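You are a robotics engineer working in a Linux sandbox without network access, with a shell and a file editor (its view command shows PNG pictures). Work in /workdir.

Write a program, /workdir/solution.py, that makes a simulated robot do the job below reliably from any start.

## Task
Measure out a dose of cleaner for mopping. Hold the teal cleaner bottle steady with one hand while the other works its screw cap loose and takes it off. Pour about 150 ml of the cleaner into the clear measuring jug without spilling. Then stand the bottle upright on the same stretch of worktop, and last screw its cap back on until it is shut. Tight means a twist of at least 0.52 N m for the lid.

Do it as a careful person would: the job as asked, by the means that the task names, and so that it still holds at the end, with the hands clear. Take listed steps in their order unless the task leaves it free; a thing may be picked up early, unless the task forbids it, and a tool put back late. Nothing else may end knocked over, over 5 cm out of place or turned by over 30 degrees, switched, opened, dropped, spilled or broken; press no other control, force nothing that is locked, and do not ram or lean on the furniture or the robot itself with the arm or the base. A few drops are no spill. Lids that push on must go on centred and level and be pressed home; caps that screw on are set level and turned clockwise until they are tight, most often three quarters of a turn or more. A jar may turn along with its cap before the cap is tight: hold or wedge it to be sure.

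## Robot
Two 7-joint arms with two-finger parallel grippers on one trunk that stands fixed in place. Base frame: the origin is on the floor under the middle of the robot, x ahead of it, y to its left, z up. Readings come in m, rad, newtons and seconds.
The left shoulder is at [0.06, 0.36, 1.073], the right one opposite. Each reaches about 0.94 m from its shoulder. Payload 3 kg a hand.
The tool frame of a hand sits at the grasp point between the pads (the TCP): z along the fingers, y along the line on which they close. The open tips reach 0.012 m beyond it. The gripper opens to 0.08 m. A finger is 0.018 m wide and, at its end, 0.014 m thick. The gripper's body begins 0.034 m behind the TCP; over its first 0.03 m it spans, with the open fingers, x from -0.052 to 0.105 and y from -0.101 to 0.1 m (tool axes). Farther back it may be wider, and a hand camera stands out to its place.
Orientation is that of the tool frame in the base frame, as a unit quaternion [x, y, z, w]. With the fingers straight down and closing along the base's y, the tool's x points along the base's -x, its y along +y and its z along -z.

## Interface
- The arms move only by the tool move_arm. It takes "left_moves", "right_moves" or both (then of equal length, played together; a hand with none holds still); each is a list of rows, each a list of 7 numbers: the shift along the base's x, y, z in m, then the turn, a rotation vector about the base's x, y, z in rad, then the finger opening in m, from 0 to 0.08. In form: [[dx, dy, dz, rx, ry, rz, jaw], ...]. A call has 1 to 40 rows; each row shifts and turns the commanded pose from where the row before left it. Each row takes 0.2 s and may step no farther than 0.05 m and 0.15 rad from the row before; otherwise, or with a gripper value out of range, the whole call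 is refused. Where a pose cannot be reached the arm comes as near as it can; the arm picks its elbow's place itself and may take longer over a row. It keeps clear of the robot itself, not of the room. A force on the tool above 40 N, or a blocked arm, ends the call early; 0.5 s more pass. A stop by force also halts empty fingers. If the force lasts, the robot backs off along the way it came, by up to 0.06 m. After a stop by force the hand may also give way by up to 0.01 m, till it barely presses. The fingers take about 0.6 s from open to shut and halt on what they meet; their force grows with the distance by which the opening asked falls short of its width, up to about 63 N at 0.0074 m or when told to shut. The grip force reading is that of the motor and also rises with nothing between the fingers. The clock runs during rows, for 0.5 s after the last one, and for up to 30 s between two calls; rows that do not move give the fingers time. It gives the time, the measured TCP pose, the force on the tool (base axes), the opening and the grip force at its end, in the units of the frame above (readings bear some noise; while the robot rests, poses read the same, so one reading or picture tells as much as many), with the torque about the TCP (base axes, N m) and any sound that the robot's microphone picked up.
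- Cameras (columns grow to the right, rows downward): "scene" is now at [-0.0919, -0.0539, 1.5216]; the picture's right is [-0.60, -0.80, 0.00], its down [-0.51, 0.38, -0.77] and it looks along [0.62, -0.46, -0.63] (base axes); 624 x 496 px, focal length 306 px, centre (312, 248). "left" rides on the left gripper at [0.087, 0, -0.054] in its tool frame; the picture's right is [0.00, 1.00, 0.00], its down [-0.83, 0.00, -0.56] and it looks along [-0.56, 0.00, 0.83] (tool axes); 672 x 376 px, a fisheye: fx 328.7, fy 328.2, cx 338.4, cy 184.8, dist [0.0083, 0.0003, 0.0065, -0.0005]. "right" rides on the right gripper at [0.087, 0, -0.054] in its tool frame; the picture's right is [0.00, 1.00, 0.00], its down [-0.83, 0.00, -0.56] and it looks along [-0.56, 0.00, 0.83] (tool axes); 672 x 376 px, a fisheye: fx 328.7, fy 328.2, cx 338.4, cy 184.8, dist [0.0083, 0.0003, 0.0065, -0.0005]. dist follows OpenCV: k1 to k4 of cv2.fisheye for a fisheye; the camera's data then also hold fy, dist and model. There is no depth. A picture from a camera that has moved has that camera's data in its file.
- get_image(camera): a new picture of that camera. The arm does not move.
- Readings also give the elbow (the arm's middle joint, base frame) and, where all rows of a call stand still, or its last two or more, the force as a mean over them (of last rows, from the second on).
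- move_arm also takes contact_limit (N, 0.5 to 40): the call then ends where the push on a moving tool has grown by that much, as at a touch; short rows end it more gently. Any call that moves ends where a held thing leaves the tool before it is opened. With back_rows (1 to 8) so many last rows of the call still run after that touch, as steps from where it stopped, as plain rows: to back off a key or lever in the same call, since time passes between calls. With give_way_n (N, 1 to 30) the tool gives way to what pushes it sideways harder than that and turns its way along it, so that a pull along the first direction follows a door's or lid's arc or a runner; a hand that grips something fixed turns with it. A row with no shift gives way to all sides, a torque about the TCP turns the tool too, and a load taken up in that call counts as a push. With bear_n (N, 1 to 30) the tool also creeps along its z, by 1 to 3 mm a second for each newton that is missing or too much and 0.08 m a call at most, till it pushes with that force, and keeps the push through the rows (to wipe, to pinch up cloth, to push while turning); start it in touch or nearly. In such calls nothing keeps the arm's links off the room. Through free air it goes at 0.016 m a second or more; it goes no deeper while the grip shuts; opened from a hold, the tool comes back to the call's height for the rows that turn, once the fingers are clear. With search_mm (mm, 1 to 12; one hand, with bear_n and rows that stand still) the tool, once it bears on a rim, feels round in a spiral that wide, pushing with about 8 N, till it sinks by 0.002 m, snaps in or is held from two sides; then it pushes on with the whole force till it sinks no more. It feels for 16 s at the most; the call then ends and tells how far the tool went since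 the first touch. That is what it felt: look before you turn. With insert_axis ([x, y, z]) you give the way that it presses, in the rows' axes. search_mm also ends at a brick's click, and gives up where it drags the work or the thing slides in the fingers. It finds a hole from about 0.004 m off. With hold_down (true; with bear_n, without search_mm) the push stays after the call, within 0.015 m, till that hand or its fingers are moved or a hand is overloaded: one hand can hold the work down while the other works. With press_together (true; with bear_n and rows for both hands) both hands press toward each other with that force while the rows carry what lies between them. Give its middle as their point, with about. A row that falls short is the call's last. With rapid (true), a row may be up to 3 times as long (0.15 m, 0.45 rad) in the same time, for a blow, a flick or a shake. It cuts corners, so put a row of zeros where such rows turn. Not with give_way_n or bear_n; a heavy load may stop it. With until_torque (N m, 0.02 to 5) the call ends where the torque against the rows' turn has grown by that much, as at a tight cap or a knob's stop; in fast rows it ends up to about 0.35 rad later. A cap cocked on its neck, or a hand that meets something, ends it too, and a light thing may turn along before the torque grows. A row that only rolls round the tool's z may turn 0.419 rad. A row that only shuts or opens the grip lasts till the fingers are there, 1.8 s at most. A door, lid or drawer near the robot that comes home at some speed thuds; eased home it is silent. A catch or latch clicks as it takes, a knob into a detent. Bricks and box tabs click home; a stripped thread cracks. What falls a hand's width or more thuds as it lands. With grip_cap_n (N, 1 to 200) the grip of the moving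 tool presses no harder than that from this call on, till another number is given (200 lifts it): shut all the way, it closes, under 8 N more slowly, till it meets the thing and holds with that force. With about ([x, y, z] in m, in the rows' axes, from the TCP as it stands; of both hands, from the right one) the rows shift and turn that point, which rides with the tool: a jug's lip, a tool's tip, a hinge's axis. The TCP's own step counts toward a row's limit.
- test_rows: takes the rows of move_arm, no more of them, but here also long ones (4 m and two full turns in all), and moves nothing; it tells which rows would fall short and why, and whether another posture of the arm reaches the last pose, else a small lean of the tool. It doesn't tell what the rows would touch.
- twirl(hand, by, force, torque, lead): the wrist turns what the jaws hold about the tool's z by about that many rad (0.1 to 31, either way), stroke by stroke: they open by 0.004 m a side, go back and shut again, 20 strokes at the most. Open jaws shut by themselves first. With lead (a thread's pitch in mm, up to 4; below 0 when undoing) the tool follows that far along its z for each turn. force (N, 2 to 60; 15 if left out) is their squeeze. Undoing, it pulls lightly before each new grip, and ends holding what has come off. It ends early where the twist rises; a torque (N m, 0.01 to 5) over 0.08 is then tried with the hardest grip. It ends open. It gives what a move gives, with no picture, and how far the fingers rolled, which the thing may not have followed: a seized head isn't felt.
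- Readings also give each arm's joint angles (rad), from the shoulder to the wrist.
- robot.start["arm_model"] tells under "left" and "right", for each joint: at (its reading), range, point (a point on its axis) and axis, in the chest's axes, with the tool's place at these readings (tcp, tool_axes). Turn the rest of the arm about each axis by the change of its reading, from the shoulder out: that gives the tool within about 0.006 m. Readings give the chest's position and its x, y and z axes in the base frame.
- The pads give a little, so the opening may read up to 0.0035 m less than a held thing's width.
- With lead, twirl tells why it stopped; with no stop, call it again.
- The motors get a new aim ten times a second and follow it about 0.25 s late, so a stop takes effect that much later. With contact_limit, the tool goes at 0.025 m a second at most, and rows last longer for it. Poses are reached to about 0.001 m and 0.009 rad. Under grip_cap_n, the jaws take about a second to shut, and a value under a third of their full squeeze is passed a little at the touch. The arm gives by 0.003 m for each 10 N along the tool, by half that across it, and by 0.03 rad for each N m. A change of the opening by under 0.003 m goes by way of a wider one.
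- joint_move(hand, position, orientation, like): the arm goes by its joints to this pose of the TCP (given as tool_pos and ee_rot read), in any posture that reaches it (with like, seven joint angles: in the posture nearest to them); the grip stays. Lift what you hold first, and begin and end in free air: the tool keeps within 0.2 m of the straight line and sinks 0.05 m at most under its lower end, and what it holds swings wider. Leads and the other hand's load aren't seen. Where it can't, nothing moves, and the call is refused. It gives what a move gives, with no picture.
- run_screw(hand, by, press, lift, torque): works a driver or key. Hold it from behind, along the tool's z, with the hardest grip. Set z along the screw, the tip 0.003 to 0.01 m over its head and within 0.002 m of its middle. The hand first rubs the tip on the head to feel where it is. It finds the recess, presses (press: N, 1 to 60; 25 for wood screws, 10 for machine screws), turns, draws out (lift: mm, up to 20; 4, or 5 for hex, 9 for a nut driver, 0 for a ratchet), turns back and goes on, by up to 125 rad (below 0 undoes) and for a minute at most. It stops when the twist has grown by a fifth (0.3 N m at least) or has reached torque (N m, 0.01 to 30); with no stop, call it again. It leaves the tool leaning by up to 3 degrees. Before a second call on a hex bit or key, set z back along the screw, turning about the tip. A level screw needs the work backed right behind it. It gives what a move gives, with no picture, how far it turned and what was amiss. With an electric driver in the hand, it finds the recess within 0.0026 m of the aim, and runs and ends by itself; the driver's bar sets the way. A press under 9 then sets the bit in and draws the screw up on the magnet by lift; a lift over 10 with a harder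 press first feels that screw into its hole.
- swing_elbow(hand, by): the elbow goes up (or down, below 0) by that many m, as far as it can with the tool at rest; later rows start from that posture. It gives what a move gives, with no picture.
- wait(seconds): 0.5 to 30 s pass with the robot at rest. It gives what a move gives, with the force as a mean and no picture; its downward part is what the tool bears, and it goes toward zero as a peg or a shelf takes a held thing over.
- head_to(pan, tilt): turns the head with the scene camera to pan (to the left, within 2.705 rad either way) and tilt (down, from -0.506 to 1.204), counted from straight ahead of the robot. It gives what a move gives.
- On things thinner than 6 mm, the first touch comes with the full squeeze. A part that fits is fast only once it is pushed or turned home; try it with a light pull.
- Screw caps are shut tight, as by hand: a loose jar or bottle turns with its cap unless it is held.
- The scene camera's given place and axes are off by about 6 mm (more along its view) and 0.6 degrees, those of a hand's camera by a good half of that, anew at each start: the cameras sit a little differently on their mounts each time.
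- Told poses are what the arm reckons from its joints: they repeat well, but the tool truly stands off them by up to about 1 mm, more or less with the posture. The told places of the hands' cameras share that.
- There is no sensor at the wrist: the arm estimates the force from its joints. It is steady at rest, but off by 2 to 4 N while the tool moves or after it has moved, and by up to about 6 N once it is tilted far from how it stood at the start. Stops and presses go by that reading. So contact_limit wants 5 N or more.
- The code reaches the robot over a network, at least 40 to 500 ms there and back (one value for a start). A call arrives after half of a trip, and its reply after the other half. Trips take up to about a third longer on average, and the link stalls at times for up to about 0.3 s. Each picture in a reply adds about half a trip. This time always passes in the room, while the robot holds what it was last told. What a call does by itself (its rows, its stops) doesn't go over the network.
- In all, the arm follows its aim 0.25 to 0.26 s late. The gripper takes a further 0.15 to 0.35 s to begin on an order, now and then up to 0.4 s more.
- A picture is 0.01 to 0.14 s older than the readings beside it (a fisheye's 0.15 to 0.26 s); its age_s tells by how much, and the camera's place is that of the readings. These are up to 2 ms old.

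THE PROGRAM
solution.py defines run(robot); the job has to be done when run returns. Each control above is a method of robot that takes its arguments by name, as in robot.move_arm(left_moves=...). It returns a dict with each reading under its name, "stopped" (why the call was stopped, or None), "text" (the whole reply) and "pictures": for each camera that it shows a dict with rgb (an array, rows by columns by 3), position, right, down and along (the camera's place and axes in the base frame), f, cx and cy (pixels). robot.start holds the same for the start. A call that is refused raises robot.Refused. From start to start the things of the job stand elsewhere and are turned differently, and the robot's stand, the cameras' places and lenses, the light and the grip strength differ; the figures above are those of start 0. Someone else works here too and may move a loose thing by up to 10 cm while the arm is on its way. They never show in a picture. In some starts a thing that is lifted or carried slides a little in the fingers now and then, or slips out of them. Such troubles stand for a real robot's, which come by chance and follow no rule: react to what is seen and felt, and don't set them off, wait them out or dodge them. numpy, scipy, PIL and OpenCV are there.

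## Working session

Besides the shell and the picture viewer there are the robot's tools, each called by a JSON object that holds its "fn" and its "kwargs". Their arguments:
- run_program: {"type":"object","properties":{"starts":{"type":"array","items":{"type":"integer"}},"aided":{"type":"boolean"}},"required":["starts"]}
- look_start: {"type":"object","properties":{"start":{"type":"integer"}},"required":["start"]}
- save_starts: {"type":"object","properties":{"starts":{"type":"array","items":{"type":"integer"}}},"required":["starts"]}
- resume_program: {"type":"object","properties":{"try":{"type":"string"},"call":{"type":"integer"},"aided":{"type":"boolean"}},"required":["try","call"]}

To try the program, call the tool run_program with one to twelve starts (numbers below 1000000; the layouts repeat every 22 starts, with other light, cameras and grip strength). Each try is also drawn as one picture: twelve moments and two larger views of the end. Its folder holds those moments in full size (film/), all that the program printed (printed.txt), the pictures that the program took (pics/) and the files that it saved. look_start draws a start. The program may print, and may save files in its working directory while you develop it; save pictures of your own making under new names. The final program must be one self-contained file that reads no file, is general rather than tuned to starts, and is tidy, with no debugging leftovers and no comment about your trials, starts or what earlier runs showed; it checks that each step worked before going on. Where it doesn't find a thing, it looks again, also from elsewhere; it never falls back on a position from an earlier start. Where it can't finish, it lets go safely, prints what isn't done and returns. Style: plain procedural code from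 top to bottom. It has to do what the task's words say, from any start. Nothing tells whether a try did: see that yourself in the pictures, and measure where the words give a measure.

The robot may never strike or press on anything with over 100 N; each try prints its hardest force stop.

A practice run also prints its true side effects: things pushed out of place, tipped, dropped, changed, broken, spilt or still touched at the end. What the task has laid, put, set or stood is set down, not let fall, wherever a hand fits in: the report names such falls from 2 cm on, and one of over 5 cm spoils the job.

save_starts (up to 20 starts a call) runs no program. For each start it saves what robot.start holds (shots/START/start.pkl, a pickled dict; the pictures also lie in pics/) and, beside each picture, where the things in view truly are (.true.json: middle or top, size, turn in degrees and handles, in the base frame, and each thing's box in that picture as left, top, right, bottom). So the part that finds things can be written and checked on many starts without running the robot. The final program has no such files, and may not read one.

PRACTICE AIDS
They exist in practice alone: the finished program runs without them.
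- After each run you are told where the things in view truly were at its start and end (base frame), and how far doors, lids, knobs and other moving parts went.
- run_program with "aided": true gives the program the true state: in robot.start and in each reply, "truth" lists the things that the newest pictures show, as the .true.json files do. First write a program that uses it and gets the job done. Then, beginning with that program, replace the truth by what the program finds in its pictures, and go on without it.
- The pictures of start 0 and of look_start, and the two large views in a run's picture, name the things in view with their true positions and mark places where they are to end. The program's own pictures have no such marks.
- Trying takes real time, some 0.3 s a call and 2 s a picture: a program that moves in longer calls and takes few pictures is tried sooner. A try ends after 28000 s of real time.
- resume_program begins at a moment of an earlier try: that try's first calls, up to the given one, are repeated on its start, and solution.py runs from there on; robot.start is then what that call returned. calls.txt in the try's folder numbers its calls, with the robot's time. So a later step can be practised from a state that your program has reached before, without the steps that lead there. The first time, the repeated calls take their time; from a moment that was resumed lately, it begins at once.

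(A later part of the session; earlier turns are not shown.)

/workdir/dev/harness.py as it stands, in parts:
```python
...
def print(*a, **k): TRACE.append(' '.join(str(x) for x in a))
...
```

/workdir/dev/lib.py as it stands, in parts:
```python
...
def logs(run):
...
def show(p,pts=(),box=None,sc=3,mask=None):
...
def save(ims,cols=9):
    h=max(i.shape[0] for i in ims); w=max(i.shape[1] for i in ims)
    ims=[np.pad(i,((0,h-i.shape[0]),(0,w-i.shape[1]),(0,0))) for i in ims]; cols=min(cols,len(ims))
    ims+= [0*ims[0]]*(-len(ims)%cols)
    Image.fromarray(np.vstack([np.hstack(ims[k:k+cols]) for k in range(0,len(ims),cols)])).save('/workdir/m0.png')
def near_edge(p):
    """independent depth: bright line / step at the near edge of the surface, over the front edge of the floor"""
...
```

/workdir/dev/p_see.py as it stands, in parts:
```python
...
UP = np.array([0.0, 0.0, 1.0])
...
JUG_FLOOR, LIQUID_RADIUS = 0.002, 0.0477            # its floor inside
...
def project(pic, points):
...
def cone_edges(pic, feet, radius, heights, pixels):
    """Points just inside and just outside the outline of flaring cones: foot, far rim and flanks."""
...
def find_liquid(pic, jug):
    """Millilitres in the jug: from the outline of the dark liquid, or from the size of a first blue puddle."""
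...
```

```bash
cd /workdir && cat dev/p_job.py; cat dev/harness.py dev/build.py dev/lib.py
```

```text
# ---------------------------------------------------------------- moving and looking

DOSE = 150.0
FLOW = 0.14             # ml in one splash, for the cube of the degrees past the start of the flow
ML_PER_DEGREE = 33.0    # what has to be poured for the flow to start a degree later
OPEN = 0.08
CAP_WIDTH, BODY_WIDTH = 0.039, 0.0586       # finger gaps on the cap and on the bottle
CAP_FORCE, FULL_FORCE = 20.0, 200.0
STEEPEST = 90           # degrees
TIGHT = 1.1             # N m to which the cap is shut


class Trouble(Exception):
    """A step could not be done."""


def send(job, control, **arguments):
    """Calls the robot, keeps its readings and tells why it stopped, if it did."""
    job.now = getattr(job.robot, control)(**arguments)
    return job.now["stopped"] or ("out of reach" if "out of reach" in job.now["text"] else None)


def pose(job, hand):
    return np.array(job.now[hand + "_tool_pos"]), Rotation.from_quat(job.now[hand + "_ee_rot"]).as_matrix()


def joints(job, hand):
    return np.array(job.now[hand + "_joint angles"])


def balls_now(job, hand):
    return arm_balls(job.arms[hand], joints(job, hand))


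def holds(job, hand, width):
    return abs(job.now[hand + "_finger_gap"] - width) < 0.004


def rows_through(start, poses, jaw, step, spin):
    rows = []
    for tcp, axes in poses:
        shift, by = tcp - start[0], Rotation.from_matrix(axes @ start[1].T).as_rotvec()
        count = int(np.ceil(max(np.linalg.norm(shift) / step, np.linalg.norm(by) / spin, 0.001)))
        rows += [[*(shift / count).tolist(), *(by / count).tolist(), jaw]] * count
        start = tcp, axes
    return rows


def move(job, hand, poses, step=0.02, spin=0.1, **options):
    """Takes the hand through these poses; False if something stopped it."""
    rows = rows_through(pose(job, hand), poses, job.jaws[hand], step, spin) + [[0.0] * 6 + [job.jaws[hand]]]
    for first in range(0, len(rows), 40):
        if send(job, "move_arm", **{hand + "_moves": rows[first:first + 40]}, **options):
            return False
    return True


def shift(job, hand, by, **options):
    tcp, axes = pose(job, hand)
    return move(job, hand, [(tcp + by, axes)], **options)


def set_jaw(job, hand, opening, **options):
    job.jaws[hand] = opening
    send(job, "move_arm", **{hand + "_moves": [[0.0] * 6 + [opening]]}, **options)


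def grip(job, hand, force, width):
    """Shuts the fingers and tells whether they hold something of this width."""
    set_jaw(job, hand, 0.0, grip_cap_n=force)
    return holds(job, hand, width)


def travel(job, hand, goal):
    """Takes an arm by its joints to these angles, round the other arm and the things on the worktop."""
    arm = job.arms[hand]
    for seed in range(6):
        corners = route(arm, job.room, joints(job, hand), goal, job.room["bottle"], balls_now(job, other(hand)), seed)
        if corners is None:
            continue
        stops = np.vstack([np.linspace(a, b, 2 + int(np.abs(b - a).max() * (1.25 + seed)))[1:]
                           for a, b in zip(corners, corners[1:])])
        try:
            for q, tcp, axes in zip(stops, *chain(arm, stops)[:2]):
                if send(job, "joint_move", hand=hand, position=tcp.tolist(), like=q.tolist(),
                        orientation=Rotation.from_matrix(axes).as_quat().tolist()):
                    raise Trouble(f"the {hand} arm was stopped on its way")
            return
        except job.robot.Refused:
            continue
    raise Trouble(f"there is no free way for the {hand} arm")


def make_room(job, hand, balls):
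    """Parks this arm if it is in the way of the other one's balls."""
    if clearance(job.room, balls_now(job, hand), None, balls) < 0.04:
        goal = parking(job.arms[hand], job.room, joints(job, hand), job.room["bottle"], balls)
        if goal is None:
            raise Trouble(f"no place to park the {hand} arm")
        travel(job, hand, goal)


def prepare(job, camera, pic):
    pic = develop(pic)
    if camera in HANDS:
        tcp, axes = pose(job, camera)
        pic["position"] = pic["position"] + axes @ job.mounts[camera]
        if job.cap_in == camera:
            pic["cap"] = tcp, axes
    return pic


def look(job, *cameras):
    return [prepare(job, camera, job.robot.get_image(camera=camera)["pictures"][camera]) for camera in cameras]


def check_bottle(job, *cameras):
    """Finds the standing bottle anew and tells how far it is from where it was."""
    shape = UNCAPPED if job.cap_in else CAPPED
    last = job.room["bottle"], job.yaw
    found = find_bottle(look(job, *cameras), shape, last) or find_bottle(look(job, "scene", *HANDS), shape, last)
    if not found:
        raise Trouble("the bottle is not to be seen")
    job.room["bottle"], job.yaw = np.r_[found[0][:2], job.room["corner"][2]], found[1]
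    note("bottle", job.room["bottle"], np.degrees(found[1]) % 180, np.linalg.norm(job.room["bottle"] - last[0]))
    return np.linalg.norm(job.room["bottle"] - last[0])


def jug_moved(job, pic):
    """Finds the jug anew in this picture, or else with the head's help, and tells whether it has been moved."""
    places = job.room["jug"] + grid(*[np.arange(-0.12, 0.1201, 0.005)] * 2, [0])
    jug, score, rival = find_jug([pic], places)
    note("jug", jug, score, rival, np.linalg.norm(jug - job.room["jug"]))
    if score > 0.4 and np.linalg.norm(jug - job.room["jug"]) < 0.02:
        return False
    jug, score, rival = find_jug([pic] + look(job, "scene"), places)
    note("jug2", jug, score, rival, np.linalg.norm(jug - job.room["jug"]))
    if score < 0.3:
        raise Trouble("the jug is not to be seen")
    if np.linalg.norm(jug - job.room["jug"]) < 0.02:
        return False
    job.room["jug"] = jug
    return True


# ---------------------------------------------------------------- the job

def begin(robot):
    start = robot.start
    arms = {hand: dict({key: np.array(value, float) for key, value in start["arm_model"][hand].items()},
                       chest=np.array(start["chest position"])) for hand in HANDS}
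    job = SimpleNamespace(robot=robot, now=start, arms=arms, jaws={hand: OPEN for hand in HANDS}, mounts={},
                          cap_in=None, plans=[], plan=None, lifted=False, poured=0.0, peak=68.0)
    for hand in HANDS:
        offset, score = mount_error(develop(start["pictures"][hand]), *pose(job, hand))
        job.mounts[hand] = offset * (score > 0.5)
    return job


def survey(job):
    """Finds the bottle, the worktop and the jug; if need be, with the head and the wrists turned."""
    pics = [prepare(job, camera, pic) for camera, pic in job.robot.start["pictures"].items()]
    pan, tilt = job.robot.start["head pan, tilt"]
    hands = {hand: pose(job, hand) for hand in HANDS}
    for aside in (0.0, 0.3, -0.3, 0.6, -0.6):
        if aside:
            send(job, "head_to", pan=pan + aside, tilt=tilt)
            for hand, (tcp, axes) in hands.items():
                move(job, hand, [(tcp, turn(2 * aside * UP) @ axes)], spin=0.3)
            pics = look(job, "scene", *HANDS)
        found = find_bottle(pics, CAPPED)
        if not found:
            continue
        foot, job.yaw = found
        corner, inward, front, end = find_worktop(pics, foot)
        places = grid(np.arange(0.05, 0.75, 0.005), np.arange(0.05, 0.5, 0.005))
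        places = corner + places[:, :1] * level(inward - np.pi / 2) + places[:, 1:] * level(inward)
        jug, score, rival = find_jug(pics, places[np.linalg.norm(places - foot, axis=1) > 0.08])
        note("survey", foot, job.yaw, corner, inward, jug, front, end, score, rival)
        if min(front, end) > 0.18 and score > max(0.4, rival + 0.05):
            job.room = dict(corner=corner, inward=inward, jug=jug, bottle=foot)
            return
    raise Trouble("the bottle and the jug were not found on a worktop")


def replan(job, **held):
    job.plans = plan_job(job.arms, job.room, job.room["bottle"], **held)
    if not job.plans:
        raise Trouble("found no way to pour into the jug")
    job.plan = job.plans[0]
    note({k: v for k, v in job.plan.items() if k not in ("joints", "over_cap", "watch")})


def in_place(job):
    return (np.linalg.norm(job.room["bottle"] - job.plan["spot"]) < 0.02
            and abs(wrap(job.plan["azimuth"] - job.yaw, np.pi)) < 0.22)


def set_down(job, hand, height):
    """Lowers what the hand holds till the worktop takes it, by this height at most."""
    shift(job, hand, -height * UP, step=0.0012, contact_limit=11)


def fetch(job):
    """Takes the shut bottle by its cap to its spot, close over the worktop."""
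    foot = job.room["bottle"]
    way = plan_fetch(job.arms, job.room, foot, job.yaw, job.plan)
    if way is None:
        raise Trouble("the bottle is out of reach")
    hand, tcps, axes = way["hand"], way["tcps"], way["axes"]
    make_room(job, other(hand), arm_balls(job.arms[hand], way["joints"]))
    travel(job, hand, way["joints"][0])
    if check_bottle(job, hand, "scene") > 0.015:
        replan(job)
        return
    cap = tcps[1] + job.room["bottle"] - foot
    if move(job, hand, [(cap - HOVER * axes[1, :, 2], axes[1])]) and move(job, hand, [(cap, axes[1])], contact_limit=8):
        if grip(job, hand, CAP_FORCE, CAP_WIDTH):
            if shift(job, hand, 0.008 * UP, step=0.004):
                move(job, hand, [(tcp + 0.008 * UP, a) for tcp, a in zip(tcps[2:-1], axes[2:-1])], step=0.012)
            if holds(job, hand, CAP_WIDTH):
                set_down(job, hand, 0.012)
            tcp, now = pose(job, hand)
            job.room["bottle"] = np.r_[tcp[:2], foot[2]]
            job.yaw += Rotation.from_matrix(now @ axes[1].T).as_rotvec()[2]
        set_jaw(job, hand, OPEN)
    shift(job, hand, -HOVER * pose(job, hand)[1][:, 2])
    check_bottle(job, hand, "scene")


def side_pose(job):
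    """The pose that holds the bottle as it stands now, from the planned side."""
    azimuth = job.plan["azimuth"]
    return hold_pose(job.room["bottle"], azimuth + wrap(job.yaw - azimuth, np.pi))


def take_hold(job):
    """Brings the bottle to where both hands can work on it, and grips its body."""
    replan(job)
    for _ in range(10):
        if not in_place(job):
            fetch(job)
            continue
        holder, capper = job.plan["holder"], job.plan["capper"]
        make_room(job, holder, arm_balls(job.arms[capper], job.plan["over_cap"]))
        travel(job, capper, job.plan["over_cap"])
        travel(job, holder, job.plan["joints"][0])
        check_bottle(job, capper, holder)
        if not in_place(job):
            continue
        tcp, axes = side_pose(job)
        if move(job, holder, [(tcp - STAND_OFF * axes[:, 2], axes)]) and move(job, holder, [(tcp, axes)], contact_limit=7):
            if grip(job, holder, FULL_FORCE, BODY_WIDTH):
                job.stand = pose(job, holder)
                return
            set_jaw(job, holder, OPEN)
        move(job, holder, [(tcp - STAND_OFF * axes[:, 2], axes)])
    raise Trouble("could not take hold of the bottle")


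def unscrew(job):
    """Undoes the cap between the fingers, lifts it and notes how it stood over the bottle's mouth."""
    hand = job.plan["capper"]
    set_jaw(job, hand, job.jaws[hand], grip_cap_n=FULL_FORCE)
    for _ in range(3):
        if "come off" in str(send(job, "twirl", hand=hand, by=-16.0, force=CAP_FORCE, lead=-4.0, torque=2.0)):
            break
    else:
        raise Trouble("the cap does not come off")
    grip(job, hand, CAP_FORCE, CAP_WIDTH)
    job.cap_in, job.cap_off = hand, pose(job, hand)
    if not shift(job, hand, HOVER * UP, contact_limit=8) or not holds(job, hand, CAP_WIDTH):
        raise Trouble("the cap does not come off")
    job.cap_joints = joints(job, hand)
    job.neck = find_mouth(look(job, hand)[0], job.room["bottle"])
    note("neck", job.neck)
    if job.neck is None:
        raise Trouble("the bottle's mouth is not to be seen")


def take_cap_off(job):
    hand = job.plan["capper"]
    axes = hand_axes(np.arctan2(*pose(job, hand)[1][1::-1, 0]) + np.pi, np.pi / 2, -1)
    pics = []
    for roll in (np.pi / 2, -np.pi / 2):
        steps = [(job.room["bottle"] + (CAP_GRIP + HOVER) * UP, turn(part * roll * UP) @ axes) for part in (0, 1)]
        move(job, hand, steps, spin=0.3)
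        pics += look(job, hand)
    foot = find_top(pics, CAPPED, job.room["bottle"], job.yaw)
    note("top", foot)
    if foot is None:
        raise Trouble("the cap is not to be seen")
    job.room["bottle"] = np.r_[foot[:2], job.room["bottle"][2]]
    move(job, hand, [(foot + (CAP_GRIP + HOVER) * UP, axes)], spin=0.3)
    if not move(job, hand, [(foot + CAP_GRIP * UP, axes)], contact_limit=8):
        raise Trouble("the hand met something on its way to the cap")
    unscrew(job)


def tilted(job, tilt):
    """The holding hand's pose for this tilt of the bottle over the jug."""
    tcp, upright = hold_pose(np.zeros(3), job.plan["heading"] + job.plan["roll"] * np.pi / 2)
    foot, tip = pour_pose(job.room["jug"], job.plan["heading"], tilt)
    return foot + tip @ tcp, tip @ upright


def held_azimuth(job):
    return np.arctan2(*job.stand[1][1::-1, 2])


def way_to_jug(job):
    """Poses of the holding hand from over the bottle's spot till the bottle leans over the jug."""
    stands = carry_way(job.room, job.room["bottle"], held_azimuth(job), job.plan["heading"], job.plan["roll"])
    return [hold_pose(*stand) for stand in stands] + [tilted(job, tilt) for tilt in range(5, 56, 5)]


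def prepare_pour(job):
    """Brings the watching hand into place, for a way to pour that the robot says it can follow."""
    holder, capper = job.plan["holder"], job.plan["capper"]
    for _ in range(4):
        replan(job, holders=[holder], held=(joints(job, holder), held_azimuth(job)))
        for job.plan in job.plans:
            travel(job, capper, job.plan["watch"])
            if jug_moved(job, look(job, capper)[0]):
                break
            way = way_to_jug(job) + [tilted(job, tilt) for tilt in range(60, STEEPEST + 1, 5)]
            rows = rows_through(pose(job, holder), way, 0.0, 1.0, 1.0)
            if "fall short" not in job.robot.test_rows(**{holder + "_moves": rows})["text"]:
                return
    raise Trouble("found no way to pour into the jug")


def carry_to_jug(job):
    """Carries the open bottle low over the worktop, with an eye on the jug; False if it doesn't get there."""
    holder, way = job.plan["holder"], way_to_jug(job)
    job.lifted = True
    for stage in (way[:3], way[3:6], way[6:]):
        if not move(job, holder, stage, step=0.015, spin=0.06) or not holds(job, holder, BODY_WIDTH):
            return False
        if jug_moved(job, look(job, job.plan["capper"])[0]):
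            return False
    return True


def tip_once(job):
    """Tips the bottle to the present peak for a second, and back to where nothing flows."""
    holder = job.plan["holder"]
    tilts = [*np.linspace(55, job.peak, 10)[1:], *[job.peak] * 5, *np.linspace(job.peak, 55, 11)[1:], *[55] * 4]
    rows = rows_through(tilted(job, 55), [tilted(job, tilt) for tilt in tilts], 0.0, 0.05, 0.15)
    if send(job, "move_arm", **{holder + "_moves": rows}):
        move(job, holder, [tilted(job, 55)], step=0.03, spin=0.14)
        return False
    return True


def pour(job):
    """Pours in ever smaller splashes and reads the jug's level after each; False if the jug has been moved."""
    while job.poured < DOSE - 4:
        if job.peak > STEEPEST:
            raise Trouble("the dose was not reached")
        if not tip_once(job):
            return False
        pic = look(job, job.plan["capper"])[0]
        if jug_moved(job, pic):
            return False
        before, job.poured = job.poured, find_liquid(pic, job.room["jug"])
        note("POUR", job.peak, job.poured)
        gain, wanted = max(job.poured - before, 2.0), min(40, 0.7 * (DOSE - job.poured) + 2)
        job.peak += min(np.cbrt(wanted / FLOW) - np.cbrt(gain / FLOW) + gain / ML_PER_DEGREE, 2.5)
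    return True


def stand_bottle(job):
    """Takes the bottle back the way it came, lets it settle on its spot and holds it again."""
    holder = job.plan["holder"]
    if not job.lifted:
        return
    way, (at, turned), (tcp, axes) = way_to_jug(job), pose(job, holder), job.stand
    nearest = np.argmin([np.linalg.norm(p - at) + np.linalg.norm(a - turned) for p, a in way])
    back = way[nearest:0:-1] + [(tcp + 0.02 * UP, axes)]
    if not move(job, holder, back, step=0.015, spin=0.06):
        raise Trouble("the bottle was stopped or lost on its way back")
    set_down(job, holder, pose(job, holder)[0][2] - tcp[2] + 0.002)
    job.lifted = False
    set_jaw(job, holder, OPEN)
    send(job, "wait", seconds=1.0)
    if not grip(job, holder, FULL_FORCE, BODY_WIDTH):
        raise Trouble("the bottle does not stand between the fingers")


def measure_out(job):
    for _ in range(4):
        prepare_pour(job)
        if carry_to_jug(job) and pour(job):
            return
        stand_bottle(job)
    raise Trouble("the pour was cut short again and again")


def screw_cap_on(job):
    hand = job.plan["capper"]
    travel(job, hand, job.cap_joints)
    for _ in range(3):
        tcp, axes = job.cap_off
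        move(job, hand, [(tcp + HOVER * UP, axes)])
        neck = find_mouth(look(job, hand)[0], job.neck)
        note("neck", neck)
        if neck is None:
            raise Trouble("the bottle's mouth is not to be seen")
        job.room["bottle"] = job.room["bottle"] + neck - job.neck
        tcp = tcp + neck - job.neck
        move(job, hand, [(tcp + 0.012 * UP, axes)])
        move(job, hand, [(tcp - 0.006 * UP, axes)], step=0.001, contact_limit=12)
        set_jaw(job, hand, 0.0, grip_cap_n=FULL_FORCE)
        why = send(job, "twirl", hand=hand, by=10.0, force=CAP_FORCE, lead=4.0, torque=TIGHT)
        job.jaws[hand], job.cap_in = job.now[hand + "_finger_gap"], None
        if "torque asked" in str(why) and float(job.now["fingers rolled"]) > 3.0:
            return
        unscrew(job)
    raise Trouble("the cap does not go on tight")


def let_go(job):
    """Takes both hands off the bottle and makes sure that it stands."""
    holder, capper = job.plan["holder"], job.plan["capper"]
    set_jaw(job, capper, OPEN)
    shift(job, capper, 0.07 * UP, contact_limit=8)
    set_jaw(job, holder, OPEN)
    shift(job, holder, -0.09 * pose(job, holder)[1][:, 2], contact_limit=8)
    check_bottle(job, capper, holder)


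STEPS = [survey, take_hold, take_cap_off, measure_out, stand_bottle, screw_cap_on, let_go]


# ================= development harness
import pickle, sys, traceback, base64, zlib
import builtins
TRACE = []
def print(*a, **k): TRACE.append(' '.join(str(x) for x in a))
np.set_printoptions(precision=4, suppress=True, linewidth=200)
def note(*a):
    print('   ', *[np.round(x, 4) if isinstance(x, (float, np.floating, np.ndarray)) else {k: np.round(v, 2).tolist() if not isinstance(v, str) else v for k, v in x.items()} if isinstance(x, dict) else x for x in a])
class Proxy:
    def __init__(s, robot):
        s.r = robot; s.start = robot.start; s.Refused = robot.Refused; s.n = 0; s.log = []; s.calls = []; s.last = robot.start; s.job = None
    seen = {}
    def news(s, r):
        tr = {t['name']: t for t in r.get('truth') or []}; o = ''
        for n in ('cleaner bottle', 'lid', 'measuring jug'):
            if n in tr:
                c = np.array(tr[n]['centre']) - (0.0183 * level(np.radians(tr[n]['yaw'])) if n[0] == 'm' else 0)
                x = ' |%s %s y%d t%d' % (n[0], np.round(c, 3), tr[n]['yaw'], tr[n]['tilt'])
                if s.seen.get(n) != x: o += x
                s.seen[n] = x
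        return o
    def __getattr__(s, name):
        f = getattr(s.r, name)
        def g(**k):
            who = '<'.join(x.name for x in traceback.extract_stack()[-2:-7:-1] if x.name not in ('send', '<listcomp>', 'run', 'g', 'move', 'look', '<module>', '_run_code', '_run_module_code', 'run_path'))
            s.n += 1
            try: r = f(**k)
            except s.Refused as e:
                print('#%d REFUSED' % s.n, name, who, str(e)[:300]); raise
            if name == 'test_rows': print('#%d test' % s.n, r['text'][:300]); return r
            if name == 'get_image':
                cam = k['camera']; p = r['pictures'][cam]
                tr = {t['name']: t for t in r.get('truth') or []}
                j = s.job
                s.log.append(dict(n=s.n, cam=cam, who=who, pic={a: b for a, b in p.items() if a != 'rgb'}, png=cv2.imencode('.png', p['rgb'])[1], truth=tr,
                                  read={a: b for a, b in s.last.items() if a not in ('pictures', 'arm_model', 'truth')},
                                  mounts=j.mounts, cap_in=j.cap_in, room=dict(getattr(j, 'room', {})), yaw=getattr(j, 'yaw', None)))
                o = s.news(r)
                print('#%d pic' % s.n, cam, who, o)
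                return r
            s.last = r; s.calls.append(dict(n=s.n, name=name, who=who, args=k, **{a: b for a, b in r.items() if a not in ('pictures',)}))
            h = k.get('hand') or ('left' if 'left_moves' in k else 'right' if 'right_moves' in k else None)
            if name == 'joint_move' and not r['stopped']:
                o = s.news(r); d = np.abs(np.array(r[h + '_joint angles']) - k['like']).max()
                if o or d > 0.15: print('#%d jm' % s.n, h, who, 'posture off %.2f' % d, o)
            else:
                print('#%d' % s.n, name, who, 't%.1f' % r['t'], *([h[0], r[h + '_tool_pos'], 'F', r[h + '_wrist_force'], 'Tz', r[h + '_torque'][2], 'g', r[h + '_finger_gap']] if h else []),
                      *[(x, str(r[x])[:130]) for x in r if not x.startswith(('left', 'right', 'chest', 'head', 'stopped ')) and x not in ('text', 't', 'truth', 'pictures') and r[x] is not None], s.news(r))
            return r
        return g
def run(robot):
    p = Proxy(robot)
    TRACE.clear()
    try:
        if RESUME:
            job = SimpleNamespace(**pickle.loads(zlib.decompress(base64.b64decode(RESUME)))); job.robot = p; job.now = robot.start; p.n = job.n
            if 't' not in job.now: p.job = job; send(job, 'wait', seconds=0.5)
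        else: job = begin(p)
        p.job = job
        for step in DEV_STEPS:
            step(job); job.n = p.n
            print('=== done', step.__name__, 'at call', p.n)
            pickle.dump({k: v for k, v in vars(job).items() if k not in ('robot', 'now')}, open('state_%s.pkl' % step.__name__, 'wb'))
    except Exception:
        print(traceback.format_exc()[-900:])
    pickle.dump(p.log, open('log.pkl', 'wb')); pickle.dump(p.calls, open('calls.pkl', 'wb'))
    open('trace.txt', 'w').write('\n'.join(TRACE) + '\n')
    builtins.print('ml', [round(float(l.split()[2])) for l in TRACE if l.strip().startswith('POUR')], '|', TRACE[-1][-300:])
"""build.py [steps expr] [state file] [extra file]"""
import sys,pickle,base64,zlib
s=''.join(open('dev/'+f).read() for f in('p_see.py','p_plan.py','p_job.py'))
if len(sys.argv)>1:
    st=''
    if len(sys.argv)>2 and sys.argv[2]!='-':
        d=pickle.load(open(sys.argv[2],'rb')); print('resume at call',d['n'])
        d.pop('empty',None)
        st=base64.b64encode(zlib.compress(pickle.dumps(d))).decode()
    s+=open('dev/harness.py').read()
    if len(sys.argv)>3: s+=open(sys.argv[3]).read()
    s+='\nRESUME=%r\nDEV_STEPS=%s\n'%(st,sys.argv[1])
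open('solution.py','w').write(s); compile(s,'s','exec')
import sys,time,pickle,glob; sys.path.insert(0,'.')
exec(''.join(open('/workdir/dev/'+f).read() for f in('p_see.py','p_plan.py','p_job.py')).replace('    depth = abs(best[3])\n','    depth = abs(best[3]); pic["dbg"] = floor + best[:3] @ frame, depth\n'))
from PIL import Image
np.set_printoptions(precision=4,suppress=True,linewidth=200)
def logs(run):
    L=pickle.load(open(glob.glob(f'/workdir/runs/{run}*/log.pkl')[0],'rb')); out={}
    for e in L:
        p=develop(dict(e['pic'],rgb=cv2.imdecode(e['png'],1))); c=e['cam']
        if c in HANDS:
            tcp=np.array(e['read'][c+'_tool_pos']); R=Rotation.from_quat(e['read'][c+'_ee_rot']).as_matrix()
            p['position']=p['position']+R@e['mounts'][c]; p['tool']=tcp,R
            if e['cap_in']==c: p['cap']=tcp,R
        p['e']=e; out[e['n']]=p
    return out
def tr(p,name):
    t=p['e']['truth'][name]; c=np.array([*t['centre'][:2],0.91])
    return (c-0.0183*level(np.radians(t['yaw'])) if name[0]=='m' else c),np.radians(t['yaw'])
def show(p,pts=(),box=None,sc=3,mask=None):
    im=p['rgb'].copy()
    if mask is not None: im[mask>0]=im[mask>0]*0.5+np.array([120,0,0])
    x0,y0,x1,y1=box or (0,0,im.shape[1],im.shape[0])
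    im=cv2.resize(im[y0:y1,x0:x1],None,fx=sc,fy=sc,interpolation=cv2.INTER_CUBIC)
    for P,col in zip(pts,[(255,0,0),(0,200,0),(255,255,0),(255,0,255),(0,255,255)]*9):
        for u in (project(p,P) if P.shape[-1]==3 else P).reshape(-1,2):
            cv2.circle(im,(int(((u[0]-x0+.5)*sc-.5)*16),int(((u[1]-y0+.5)*sc-.5)*16)),16,col,-1,cv2.LINE_AA,4)
    return im
def save(ims,cols=9):
    h=max(i.shape[0] for i in ims); w=max(i.shape[1] for i in ims)
    ims=[np.pad(i,((0,h-i.shape[0]),(0,w-i.shape[1]),(0,0))) for i in ims]; cols=min(cols,len(ims))
    ims+= [0*ims[0]]*(-len(ims)%cols)
    Image.fromarray(np.vstack([np.hstack(ims[k:k+cols]) for k in range(0,len(ims),cols)])).save('/workdir/m0.png')
def near_edge(p):
    """independent depth: bright line / step at the near edge of the surface, over the front edge of the floor"""
    f,d=p['dbg']; e=p['position']-f; ring=level(np.arctan2(e[1],e[0])+np.linspace(-0.7,0.7,60))
    hs=np.arange(-0.004,d+0.006,0.0001)
    pts=f+(LIQUID_RADIUS+FLARE*hs[:,None,None])*ring+hs[:,None,None]*UP
    prof=np.nanmean(sample(p,p['colour'].mean(-1),pts),1); g=np.gradient(prof)
    h0=hs[np.argmin(np.where(hs<0.004,g,9))]; w=(np.abs(hs-d)<0.005)&(hs>0.004)
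    if not w.any(): return 0,0
    h1=hs[np.argmax(np.where(w,g,-9))]; h2=hs[np.argmax(np.where(w&(hs<h1+0.002),prof,-9))]
    V=lambda h:round(1e6*np.pi*h*(LIQUID_RADIUS+FLARE*h/2)**2)
    return V(h1-h0),V(h2-h0)
```

```bash
cd /workdir && cat dev/slide.py; python3 dev/slide.py 019 020 016; cat dev/t9.py dev/t12.py
```

```text
"""slides in the grip and moves by others, from the logged truth"""
exec(open('/workdir/dev/lib.py').read())
for run in sorted(sum([glob.glob(f'runs/{r}*/calls.pkl') for r in sys.argv[1:]],[])):
    C=pickle.load(open(run,'rb')); last={}; ref={}; out=[]
    for c in C:
        T={t['name']:t for t in c.get('truth') or []}
        for n in ('cleaner bottle','lid','measuring jug'):
            if n not in T: continue
            p=np.array(T[n]['centre']); heldby=None
            for h in HANDS:
                tcp=np.array(c[h+'_tool_pos']); R=Rotation.from_quat(c[h+'_ee_rot']).as_matrix(); g=c[h+'_finger_gap']
                w={'lid':0.039,'cleaner bottle':0.0585}.get(n,9)
                if abs(g-w)<0.003 and np.linalg.norm(p-tcp)<0.06 and c['name']!='twirl':
                    rel=(p-tcp)@R; k=(n,h); heldby=h
                    if k in ref and np.linalg.norm(rel-ref[k])>0.0025: out.append('  #%d %s %s slid %s tilt %d'%(c['n'],c['who'][:25],n,np.round(1000*(rel-ref[k]),1),T[n]['tilt'])); ref[k]=rel
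                    ref.setdefault(k,rel)
                else: ref.pop((n,h),None)
            near=min(np.linalg.norm(p-np.array(c[h+'_tool_pos'])) for h in HANDS)
            anyhold=any(0.03<c[h+'_finger_gap']<0.07 for h in HANDS)
            if n in last and n!='lid' and (n[0]=='m' or not anyhold) and np.linalg.norm(p-last[n])>0.004: out.append('  #%d %s %s moved %s tilt %d near %.2f'%(c['n'],c['who'][:25],n,np.round(1000*(p-last[n])),T[n]['tilt'],near))
            last[n]=p
        if c.get('heard') or 'left the tool' in str(c['stopped']): out.append('  #%d %s %s %s'%(c['n'],c['who'][:25],c.get('heard'),str(c['stopped'])[:70]))
    print(run.split('/')[1],*out,sep='\n')
019_start0
019_start3
019_start5
  #10 fetch<take_hold lid slid [ 5.1  0.1 13.1] tilt 2
  #12 set_jaw<fetch<take_hold cleaner bottle moved [-1.  4. -1.] tilt 0 near 0.13
  #54 tip_once<pour<measure_out cleaner bottle slid [-2.5  0.5  7.9] tilt 55
019_start6
  #43 carry_to_jug<measure_out cleaner bottle slid [-22.   -1.    0.9] tilt 1
  #51 tip_once<pour<measure_out cleaner bottle slid [-2.5  0.1  6.1] tilt 55
019_start7
019_start8
  #90 set_jaw<let_go cleaner bottle moved [ 4. -2. -2.] tilt 0 near 0.04
020_start10
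  #52 tip_once<pour<measure_out cleaner bottle slid [0.5 0.1 2.9] tilt 55
020_start11
  #50 carry_to_jug<measure_out cleaner bottle slid [-6.1  0.4  8.9] tilt 7
  #76 stand_bottle cleaner bottle slid [-3.5  0.2  3. ] tilt 10
020_start12
020_start13
020_start14
020_start15
020_start16
  #68 stand_bottle cleaner bottle slid [-1.6  0.3  4.5] tilt 2
  #85 set_jaw<let_go cleaner bottle moved [-5. -5. -2.] tilt 0 near 0.03
020_start9
  #67 stand_bottle thud stopped in row 18 (right hand): the held thing left the tool; the comm
exec(open('dev/t8.py').read().split("if __name__")[0])
for i in range(22):
    s,arms,room,b,yaw=setup(i); t=time.time()
    P=plan_job(arms,room,b)
    if not P: print(i,'none'); continue
    p=P[0]; t1=time.time()-t; f=plan_fetch(arms,room,b,yaw,p)
    w=chain(arms[p['capper']],p['watch'][None])
    o='%d %s %.2f (%.2f,%.2f) a%d h%d watch %s'%(i,p['holder'],p['cost'],*p['spot'][:2],np.degrees(p['azimuth']),np.degrees(p['heading']),w[0][0]-room['jug'])
    if f:
        h=f['hand']; q={k:np.array(s[k+'_joint angles']) for k in HANDS}; fb=arm_balls(arms[h],f['joints'])
        g=clearance(room,arm_balls(arms[other(h)],q[other(h)]),None,fb); pk=parking(arms[other(h)],room,q[other(h)],b,fb)
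        r=route(arms[h],room,q[h],f['joints'][0],b,arm_balls(arms[other(h)],pk))
        o+=' fetch %s %.2f pitch %d g %.2f route %s'%(h,f['cost'],np.degrees(np.arcsin(-f['axes'][0][2,2].clip(-1,1))),g,None if r is None else '%.1f'%np.linalg.norm(np.diff(r,axis=0),axis=1).sum())
    print(o,'%.1fs %.1fs'%(t1,time.time()-t),flush=True)
exec(open('dev/t8.py').read().split("if __name__")[0])
LIP_WAY[0,1]=0.2; BODY_BACK=0.017
for i in range(int(sys.argv[1]),int(sys.argv[2])):
    s,arms,room,b,yaw=setup(i); o=[]
    ju=on_worktop(room,room['jug'])
    for holder in HANDS:
        heading,roll=grid(room['inward']+np.radians(np.arange(-180,180,10)),[-1,1]).T
        spot=room['jug']-0.216*level(heading); az=heading+roll*np.pi/2
        al,de,_=on_worktop(room,spot); ok=(de>0.06)&(al<0.69)&(al>0.06)
        heading,roll,spot,az=heading[ok],roll[ok],spot[ok],az[ok]
        tcp,axes=hold_pose(spot,az)
        poses=[(tcp-STAND_OFF*axes[...,2],axes),(tcp,axes)]+pour_way(room,spot,az,heading,roll)[5:]
        ways=best_ways(arms[holder],room,*stacked(poses),np.zeros(len(az)))
        res=[]
        for cost,k,J in sorted({w[1]:w for w in ways[::-1]}.values(),key=lambda w:w[0])[:6]:
            plan=dict(spot=spot[k],azimuth=az[k],heading=heading[k],roll=roll[k]); balls=arm_balls(arms[holder],J)
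            c=cap_ways(arms[other(holder)],room,spot[k][None],balls[:2]); w=watch_ways(arms[other(holder)],room,plan,balls)
            res.append('h%d%s %.1f/%s/%s'%(np.degrees(heading[k]-room['inward']),'+-'[int(roll[k]<0)],cost,'%.1f'%c[0][0] if c else '-','%.1f'%w[0][0] if w else '-'))
        o.append(holder[0]+': '+'  '.join(res[:4]))
    print(i,'jug u%.2f d%.2f (%.2f,%.2f)'%(*ju[:2],*room['jug'][:2]),' | '.join(o),flush=True)
```

```bash
cd /workdir && cat runs/020_start13/trace.txt | cut -c1-260
```

```text
    survey [0.6704 0.1624 0.9113] 0.1403 [0.5322 0.505  0.9113] -0.011 [ 0.6737 -0.0829  0.9113] 0.5789 0.5407 0.7632 0.3574
=== done survey at call 0
    {'cost': 1.14, 'holder': 'right', 'capper': 'left', 'spot': [0.61, 0.17, 0.91], 'azimuth': -0.52, 'heading': 0.25, 'roll': -1.0}
#1 jm left travel<fetch<take_hold posture off 0.02  |c [0.674 0.163 1.034] y7 t0 |l [0.674 0.163 1.149] y7 t0 |m [ 0.678 -0.091  0.982] y88 t0
#2 pic left check_bottle<fetch<take_hold 
#3 pic scene check_bottle<fetch<take_hold 
    bottle [0.6704 0.1638 0.9113] 6.6225 0.0014
#4 move_arm fetch<take_hold t8.9 l [0.67, 0.164, 1.1972] F [-0.1, 1.3, 3.0] Tz 0.09 g 0.0801 
#5 move_arm fetch<take_hold t11.6 l [0.6701, 0.1634, 1.1522] F [-0.3, -1.6, 0.9] Tz 0.09 g 0.0801 
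#6 move_arm set_jaw<grip<fetch<take_hold t15.4 l [0.6702, 0.1638, 1.1523] F [-0.4, -0.8, 0.4] Tz 0.07 g 0.0384  |l [0.674 0.162 1.15 ] y7 t0
#7 move_arm shift<fetch<take_hold t16.9 l [0.671, 0.1638, 1.1603] F [-0.2, -1.3, -9.8] Tz 0.0 g 0.0384  |c [0.674 0.163 1.042] y7 t0 |l [0.675 0.162 1.157] y7 t0
#8 move_arm fetch<take_hold t19.7 l [0.6081, 0.1742, 1.16] F [0.5, -0.5, -8.5] Tz 0.05 g 0.0384  |c [0.611 0.172 1.042] y-30 t1 |l [0.61  0.171 1.157] y-30 t1
#9 move_arm shift<set_down<fetch t22.8 l [0.6082, 0.1746, 1.1525] F [-1.1, -0.2, -6.6] Tz 0.06 g 0.0384 ('stopped', "stopped in row 12 (left hand): the force on the tool changed by as much as was asked; the commanded pose now lies on the row's lin")  |c [0.611
#10 move_arm set_jaw<fetch<take_hold t24.7 l [0.6084, 0.1746, 1.1522] F [-1.8, 0.2, 1.1] Tz 0.05 g 0.0797  |c [0.611 0.174 1.034] y-30 t0 |l [0.611 0.174 1.149] y-30 t0
#11 move_arm shift<fetch<take_hold t26.1 l [0.6083, 0.1747, 1.1976] F [0.6, -0.8, 1.0] Tz 0.07 g 0.0797 
#12 pic left check_bottle<fetch<take_hold 
#13 pic scene check_bottle<fetch<take_hold 
    bottle [0.6084 0.1768 0.9113] 149.5937 0.0022
#20 pic left check_bottle<take_hold 
#21 pic right check_bottle<take_hold 
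    bottle [0.6099 0.1748 0.9113] 149.4244 0.0026
#22 move_arm take_hold t41.4 r [0.5298, 0.2216, 1.0104] F [-1.5, -1.1, 1.5] Tz 0.2 g 0.0801 
#23 move_arm take_hold t45.0 r [0.5903, 0.187, 1.0119] F [-0.1, -0.2, 0.4] Tz -0.05 g 0.0801 
#24 move_arm set_jaw<grip<take_hold t46.8 r [0.5902, 0.1869, 1.0119] F [-0.1, 0.4, 0.0] Tz -0.08 g 0.0585  |c [0.612 0.174 1.034] y-30 t0 |l [0.612 0.174 1.149] y-30 t0
=== done take_hold at call 24
#25 move_arm take_cap_off t49.8 l [0.6103, 0.174, 1.1967] F [0.7, 0.2, 1.3] Tz 0.0 g 0.0797 
#26 pic left take_cap_off 
#27 move_arm take_cap_off t53.2 l [0.6094, 0.1748, 1.1973] F [0.0, 0.6, 0.7] Tz 0.07 g 0.0797 
#28 pic left take_cap_off 
    top [0.61   0.1737 0.9112]
#29 move_arm take_cap_off t55.6 l [0.6101, 0.1732, 1.1977] F [-0.8, -1.7, 1.4] Tz -0.03 g 0.0797 
#30 move_arm take_cap_off t58.2 l [0.6099, 0.1741, 1.152] F [-0.3, -0.8, 2.0] Tz 0.12 g 0.0797 
#31 move_arm set_jaw<unscrew<take_cap_off t59.1 l [0.6098, 0.1741, 1.1521] F [-0.2, -0.8, 2.1] Tz 0.12 g 0.0797 
#32 twirl unscrew<take_cap_off t107.6 l [0.6115, 0.1738, 1.163] F [-0.3, 1.3, 0.5] Tz -0.18 g 0.0388 ('stopped', 'it has come off its thread and is still held') ('fingers rolled', '-8.727') ('strokes', '4')  |l [0.611 0.174 1.158] y-3 t1
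#33 move_arm set_jaw<grip<unscrew<take_cap_off t109.0 l [0.6114, 0.1738, 1.163] F [-0.5, 1.3, 0.6] Tz -0.17 g 0.0388 
#34 move_arm shift<unscrew<take_cap_off t111.6 l [0.6113, 0.1742, 1.2079] F [0.0, -0.6, -0.2] Tz 0.02 g 0.0388  |l [0.611 0.174 1.203] y-3 t0
#35 pic left unscrew<take_cap_off 
    neck [0.6122 0.1738 0.9113]
=== done take_cap_off at call 35
    {'cost': 1.23, 'holder': 'right', 'capper': 'left', 'spot': [0.61, 0.17, 0.91], 'azimuth': -0.54, 'heading': 0.25, 'roll': -1.0}
#36 jm left travel<prepare_pour<measure_out posture off 0.02  |l [0.631 0.117 1.327] y-53 t22
#37 jm left travel<prepare_pour<measure_out posture off 0.02  |l [0.667 0.115 1.321] y-81 t27
#38 jm left travel<prepare_pour<measure_out posture off 0.01  |l [0.702 0.114 1.315] y-107 t32
#39 jm left travel<prepare_pour<measure_out posture off 0.01  |l [0.726 0.098 1.25 ] y-128 t31
#40 jm left travel<prepare_pour<measure_out posture off 0.02  |l [0.743 0.083 1.182] y-150 t30
#41 pic left prepare_pour<measure_out 
    jug [ 0.6801 -0.0863  0.9113] 0.8122 0.5195 0.0072
#42 test every row is in reach
#43 move_arm carry_to_jug<measure_out t125.0 r [0.4764, 0.0858, 1.0314] F [-0.6, 0.6, -8.3] Tz -0.05 g 0.0583  |c [0.494 0.066 1.053] y-48 t1
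#44 pic left carry_to_jug<measure_out 
    jug [ 0.6801 -0.0849  0.9113] 0.8231 0.4608 0.0067
#45 move_arm carry_to_jug<measure_out t129.1 r [0.4787, -0.1087, 1.031] F [0.5, -0.7, -8.2] Tz 0.03 g 0.0583  |c [ 0.485 -0.134  1.053] y-75 t0 |l [0.743 0.083 1.182] y-150 t29
#46 pic left carry_to_jug<measure_out  |l [0.743 0.083 1.182] y-150 t30
    jug [ 0.6807 -0.0876  0.9113] 0.8309 0.4446 0.0084
#47 move_arm carry_to_jug<measure_out t134.5 r [0.5124, -0.1006, 1.1011] F [-0.8, -1.6, -7.6] Tz 0.18 g 0.0583  |c [ 0.537 -0.121  1.114] y-76 t55 |l [0.743 0.083 1.182] y-150 t29
#48 pic left carry_to_jug<measure_out 
    jug [ 0.6794 -0.0836  0.9113] 0.8623 0.4815 0.0057
#49 move_arm tip_once<pour<measure_out t141.0 r [0.5119, -0.1006, 1.1011] F [-0.1, -2.6, -7.9] Tz 0.14 g 0.0583  |c [ 0.536 -0.121  1.114] y-76 t55
#50 pic left pour<measure_out 
    jug [ 0.6794 -0.0856  0.9113] 0.8247 0.4396 0.0063
    POUR 68.0 0.0
#51 move_arm tip_once<pour<measure_out t147.7 r [0.5117, -0.1008, 1.1015] F [-2.3, -1.6, -8.6] Tz 0.42 g 0.0583 
#52 pic left pour<measure_out 
    jug [ 0.68   -0.0883  0.9113] 0.8215 0.4509 0.0083
    POUR 70.5 0.0
#53 move_arm tip_once<pour<measure_out t154.4 r [0.5122, -0.1013, 1.1015] F [0.7, -1.5, -9.4] Tz -0.06 g 0.0583  |c [ 0.537 -0.122  1.114] y-76 t55
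#54 pic left pour<measure_out 
    jug [ 0.6787 -0.0849  0.9113] 0.8057 0.4404 0.0054
    POUR 73.0 0.0
#55 move_arm tip_once<pour<measure_out t161.1 r [0.5123, -0.1008, 1.1015] F [-0.3, -1.5, -8.7] Tz 0.18 g 0.0583  |c [ 0.537 -0.121  1.114] y-76 t55
#56 pic left pour<measure_out 
    jug [ 0.6787 -0.0843  0.9113] 0.8222 0.4379 0.0052
    POUR 75.5 0.5462
#57 move_arm tip_once<pour<measure_out t167.8 r [0.5119, -0.1012, 1.1013] F [-0.5, 0.2, -9.0] Tz 0.11 g 0.0581  |c [ 0.536 -0.122  1.114] y-76 t55
#58 pic left pour<measure_out 
    jug [ 0.6807 -0.0876  0.9113] 0.8273 0.4463 0.0084
    POUR 78.0 6.6185
#59 move_arm tip_once<pour<measure_out t174.6 r [0.5124, -0.1013, 1.1014] F [-0.2, -0.8, -7.1] Tz 0.12 g 0.0581  |c [ 0.537 -0.122  1.114] y-76 t55
#60 pic left pour<measure_out 
    jug [ 0.678  -0.0829  0.9113] 0.8106 0.4292 0.0043
    POUR 80.5 22.2555
#61 move_arm tip_once<pour<measure_out t181.2 r [0.5123, -0.1009, 1.1015] F [0.5, -3.1, -8.7] Tz -0.02 g 0.0581  |c [ 0.537 -0.121  1.114] y-76 t55
#62 pic left pour<measure_out 
    jug [ 0.678  -0.0829  0.9113] 0.8015 0.4192 0.0043
    POUR 82.7443 60.754
#63 move_arm tip_once<pour<measure_out t187.9 r [0.5129, -0.1006, 1.1013] F [0.3, -1.4, -7.0] Tz -0.01 g 0.0581 
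#64 pic left pour<measure_out 
    jug [ 0.6781 -0.0822  0.9113] 0.7866 0.4142 0.0045
    POUR 83.9944 125.9344
#65 move_arm tip_once<pour<measure_out t194.6 r [0.5126, -0.1008, 1.101] F [-0.8, 0.7, -6.7] Tz 0.18 g 0.0581 
#66 pic left pour<measure_out 
    jug [ 0.6787 -0.0809  0.9113] 0.8054 0.4118 0.0054
    POUR 83.3441 133.4412
#67 move_arm tip_once<pour<measure_out t201.2 r [0.5125, -0.1001, 1.1013] F [-1.2, -1.5, -6.1] Tz 0.17 g 0.0581 
#68 pic left pour<measure_out 
    jug [ 0.6774 -0.0815  0.9113] 0.7587 0.4214 0.004
    POUR 84.3967 143.9851
#69 move_arm tip_once<pour<measure_out t207.9 r [0.5125, -0.1004, 1.102] F [0.6, -1.0, -6.6] Tz 0.13 g 0.0581  |c [ 0.537 -0.121  1.115] y-76 t55
#70 pic left pour<measure_out 
    jug [ 0.678  -0.0816  0.9113] 0.7958 0.4037 0.0045
    POUR 84.0331 183.5002
=== done measure_out at call 70
#71 move_arm stand_bottle t217.0 r [0.4951, 0.1098, 1.0309] F [-1.4, -1.8, -7.1] Tz 0.24 g 0.0581  |c [0.514 0.092 1.053] y-44 t1 |l [0.743 0.084 1.182] y-150 t29
#72 move_arm stand_bottle t219.7 r [0.5901, 0.1874, 1.0315] F [-1.2, -1.2, -7.6] Tz 0.05 g 0.0581  |c [0.613 0.174 1.054] y-30 t1
#73 move_arm shift<set_down<stand_bottle t224.3 r [0.5903, 0.1872, 1.0121] F [-1.2, 0.1, -2.0] Tz -0.04 g 0.0581  |c [0.612 0.174 1.034] y-30 t1 |l [0.743 0.083 1.182] y-150 t29
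#74 move_arm set_jaw<stand_bottle t226.0 r [0.5903, 0.1872, 1.0122] F [-1.3, -1.0, -0.9] Tz 0.12 g 0.0801  |c [0.611 0.174 1.034] y-30 t0
#75 wait stand_bottle t227.6 
#76 move_arm set_jaw<grip<stand_bottle t229.5 r [0.5903, 0.1871, 1.0121] F [-1.0, -0.1, 0.1] Tz 0.04 g 0.0583  |c [0.612 0.174 1.034] y-30 t0
=== done stand_bottle at call 76
#77 jm left travel<screw_cap_on posture off 0.03  |l [0.724 0.096 1.243] y-128 t30
#78 jm left travel<screw_cap_on posture off 0.04  |l [0.699 0.111 1.302] y-107 t30
#79 jm left travel<screw_cap_on posture off 0.04  |l [0.671 0.118 1.312] y-84 t27
#80 jm left travel<screw_cap_on posture off 0.04  |l [0.639 0.125 1.322] y-58 t22
#81 jm left travel<screw_cap_on posture off 0.02  |c [0.611 0.174 1.034] y-30 t0 |l [0.629 0.149 1.259] y-30 t11
#82 jm left travel<screw_cap_on posture off 0.01  |l [0.612 0.173 1.203] y-3 t0
#83 move_arm screw_cap_on t240.2 l [0.6111, 0.174, 1.2079] F [1.8, -0.8, 1.4] Tz -0.02 g 0.0388  |l [0.611 0.174 1.203] y-4 t1
#84 pic left screw_cap_on 
    neck [0.6116 0.1736 0.9113]
#85 move_arm screw_cap_on t241.7 l [0.6111, 0.1736, 1.1754] F [1.5, 0.0, 0.9] Tz 0.03 g 0.0388  |l [0.611 0.174 1.171] y-3 t0
#86 move_arm screw_cap_on t246.3 l [0.611, 0.1741, 1.1573] F [2.3, -0.4, 3.3] Tz 0.04 g 0.0388  |l [0.611 0.174 1.153] y-4 t0
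#87 move_arm set_jaw<screw_cap_on t247.7 l [0.6108, 0.1738, 1.1573] F [1.0, 0.7, 3.3] Tz 0.01 g 0.0382 
#88 twirl screw_cap_on t266.3 l [0.611, 0.1737, 1.1542] F [0.2, -1.8, -0.3] Tz 0.06 g 0.0588 ('stopped', 'the twist at the wrist rose to the torque asked for') ('fingers rolled', '4.259') ('strokes', '3')  |l [0.611 0.174 1.15 ] y85 t0
=== done screw_cap_on at call 88
#89 move_arm set_jaw<let_go t267.5 l [0.611, 0.1737, 1.1543] F [0.6, -1.7, -0.3] Tz 0.05 g 0.0799  |l [0.611 0.174 1.149] y85 t0
#90 move_arm shift<let_go t271.2 l [0.6106, 0.1739, 1.2242] F [0.1, -0.4, -0.9] Tz -0.05 g 0.0799 
#91 move_arm set_jaw<let_go t272.2 r [0.59, 0.1871, 1.0121] F [-1.3, -0.9, 0.8] Tz 0.15 g 0.0801 
#92 move_arm shift<let_go t276.6 r [0.5131, 0.2337, 1.0118] F [-0.2, -0.8, 1.0] Tz -0.03 g 0.0801 
#93 pic left check_bottle<let_go 
#94 pic right check_bottle<let_go 
    bottle [0.6114 0.175  0.9113] 150.9168 0.0025
=== done let_go at call 94
```

```bash
cd /workdir && cat > dev/l1.py <<'EOF'
exec(open('/workdir/dev/lib.py').read())
run=sys.argv[1]; L=logs(run); ims=[]
for n,p in L.items():
    if p['e']['who'].startswith('pour') and p['e']['cam']!='scene':
        jug=p['e']['room']['jug']; ml=find_liquid(p,jug); f,d=p['dbg']
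        if ml<3: continue
        print(n,round(ml,1),f-jug,d,near_edge(p))
        c=project(p,jug+0.03*UP).astype(int); box=(max(c[0]-75,0),max(c[1]-65,0),c[0]+75,c[1]+65)
        ims.append(show(p,[],box,3))
        i,o=cone_edges(p,f[None],LIQUID_RADIUS,d,0.0)
        ims.append(show(p,[i[0]],box,3))
ims=ims[-8:]
save(ims[0::2]+ims[1::2],4)
EOF
python3 dev/l1.py 020_start13
```

```text
58 6.6 [0.0059 0.0045 0.0126] 0.0 (24, 18)
60 22.3 [ 0.0037 -0.0016  0.0033] 0.0031000000000000003 (38, 51)
62 60.8 [ 0.0038 -0.0025  0.002 ] 0.0084 (69, 84)
64 125.9 [ 0.0029 -0.0061 -0.0033] 0.0172 (108, 123)
66 133.4 [ 0.0034 -0.0021  0.0022] 0.0182 (127, 142)
68 144.0 [0.0047 0.0055 0.0115] 0.019599999999999996 (163, 178)
70 183.5 [ 0.0033 -0.0035  0.0005] 0.024800000000000003 (180, 196)
```

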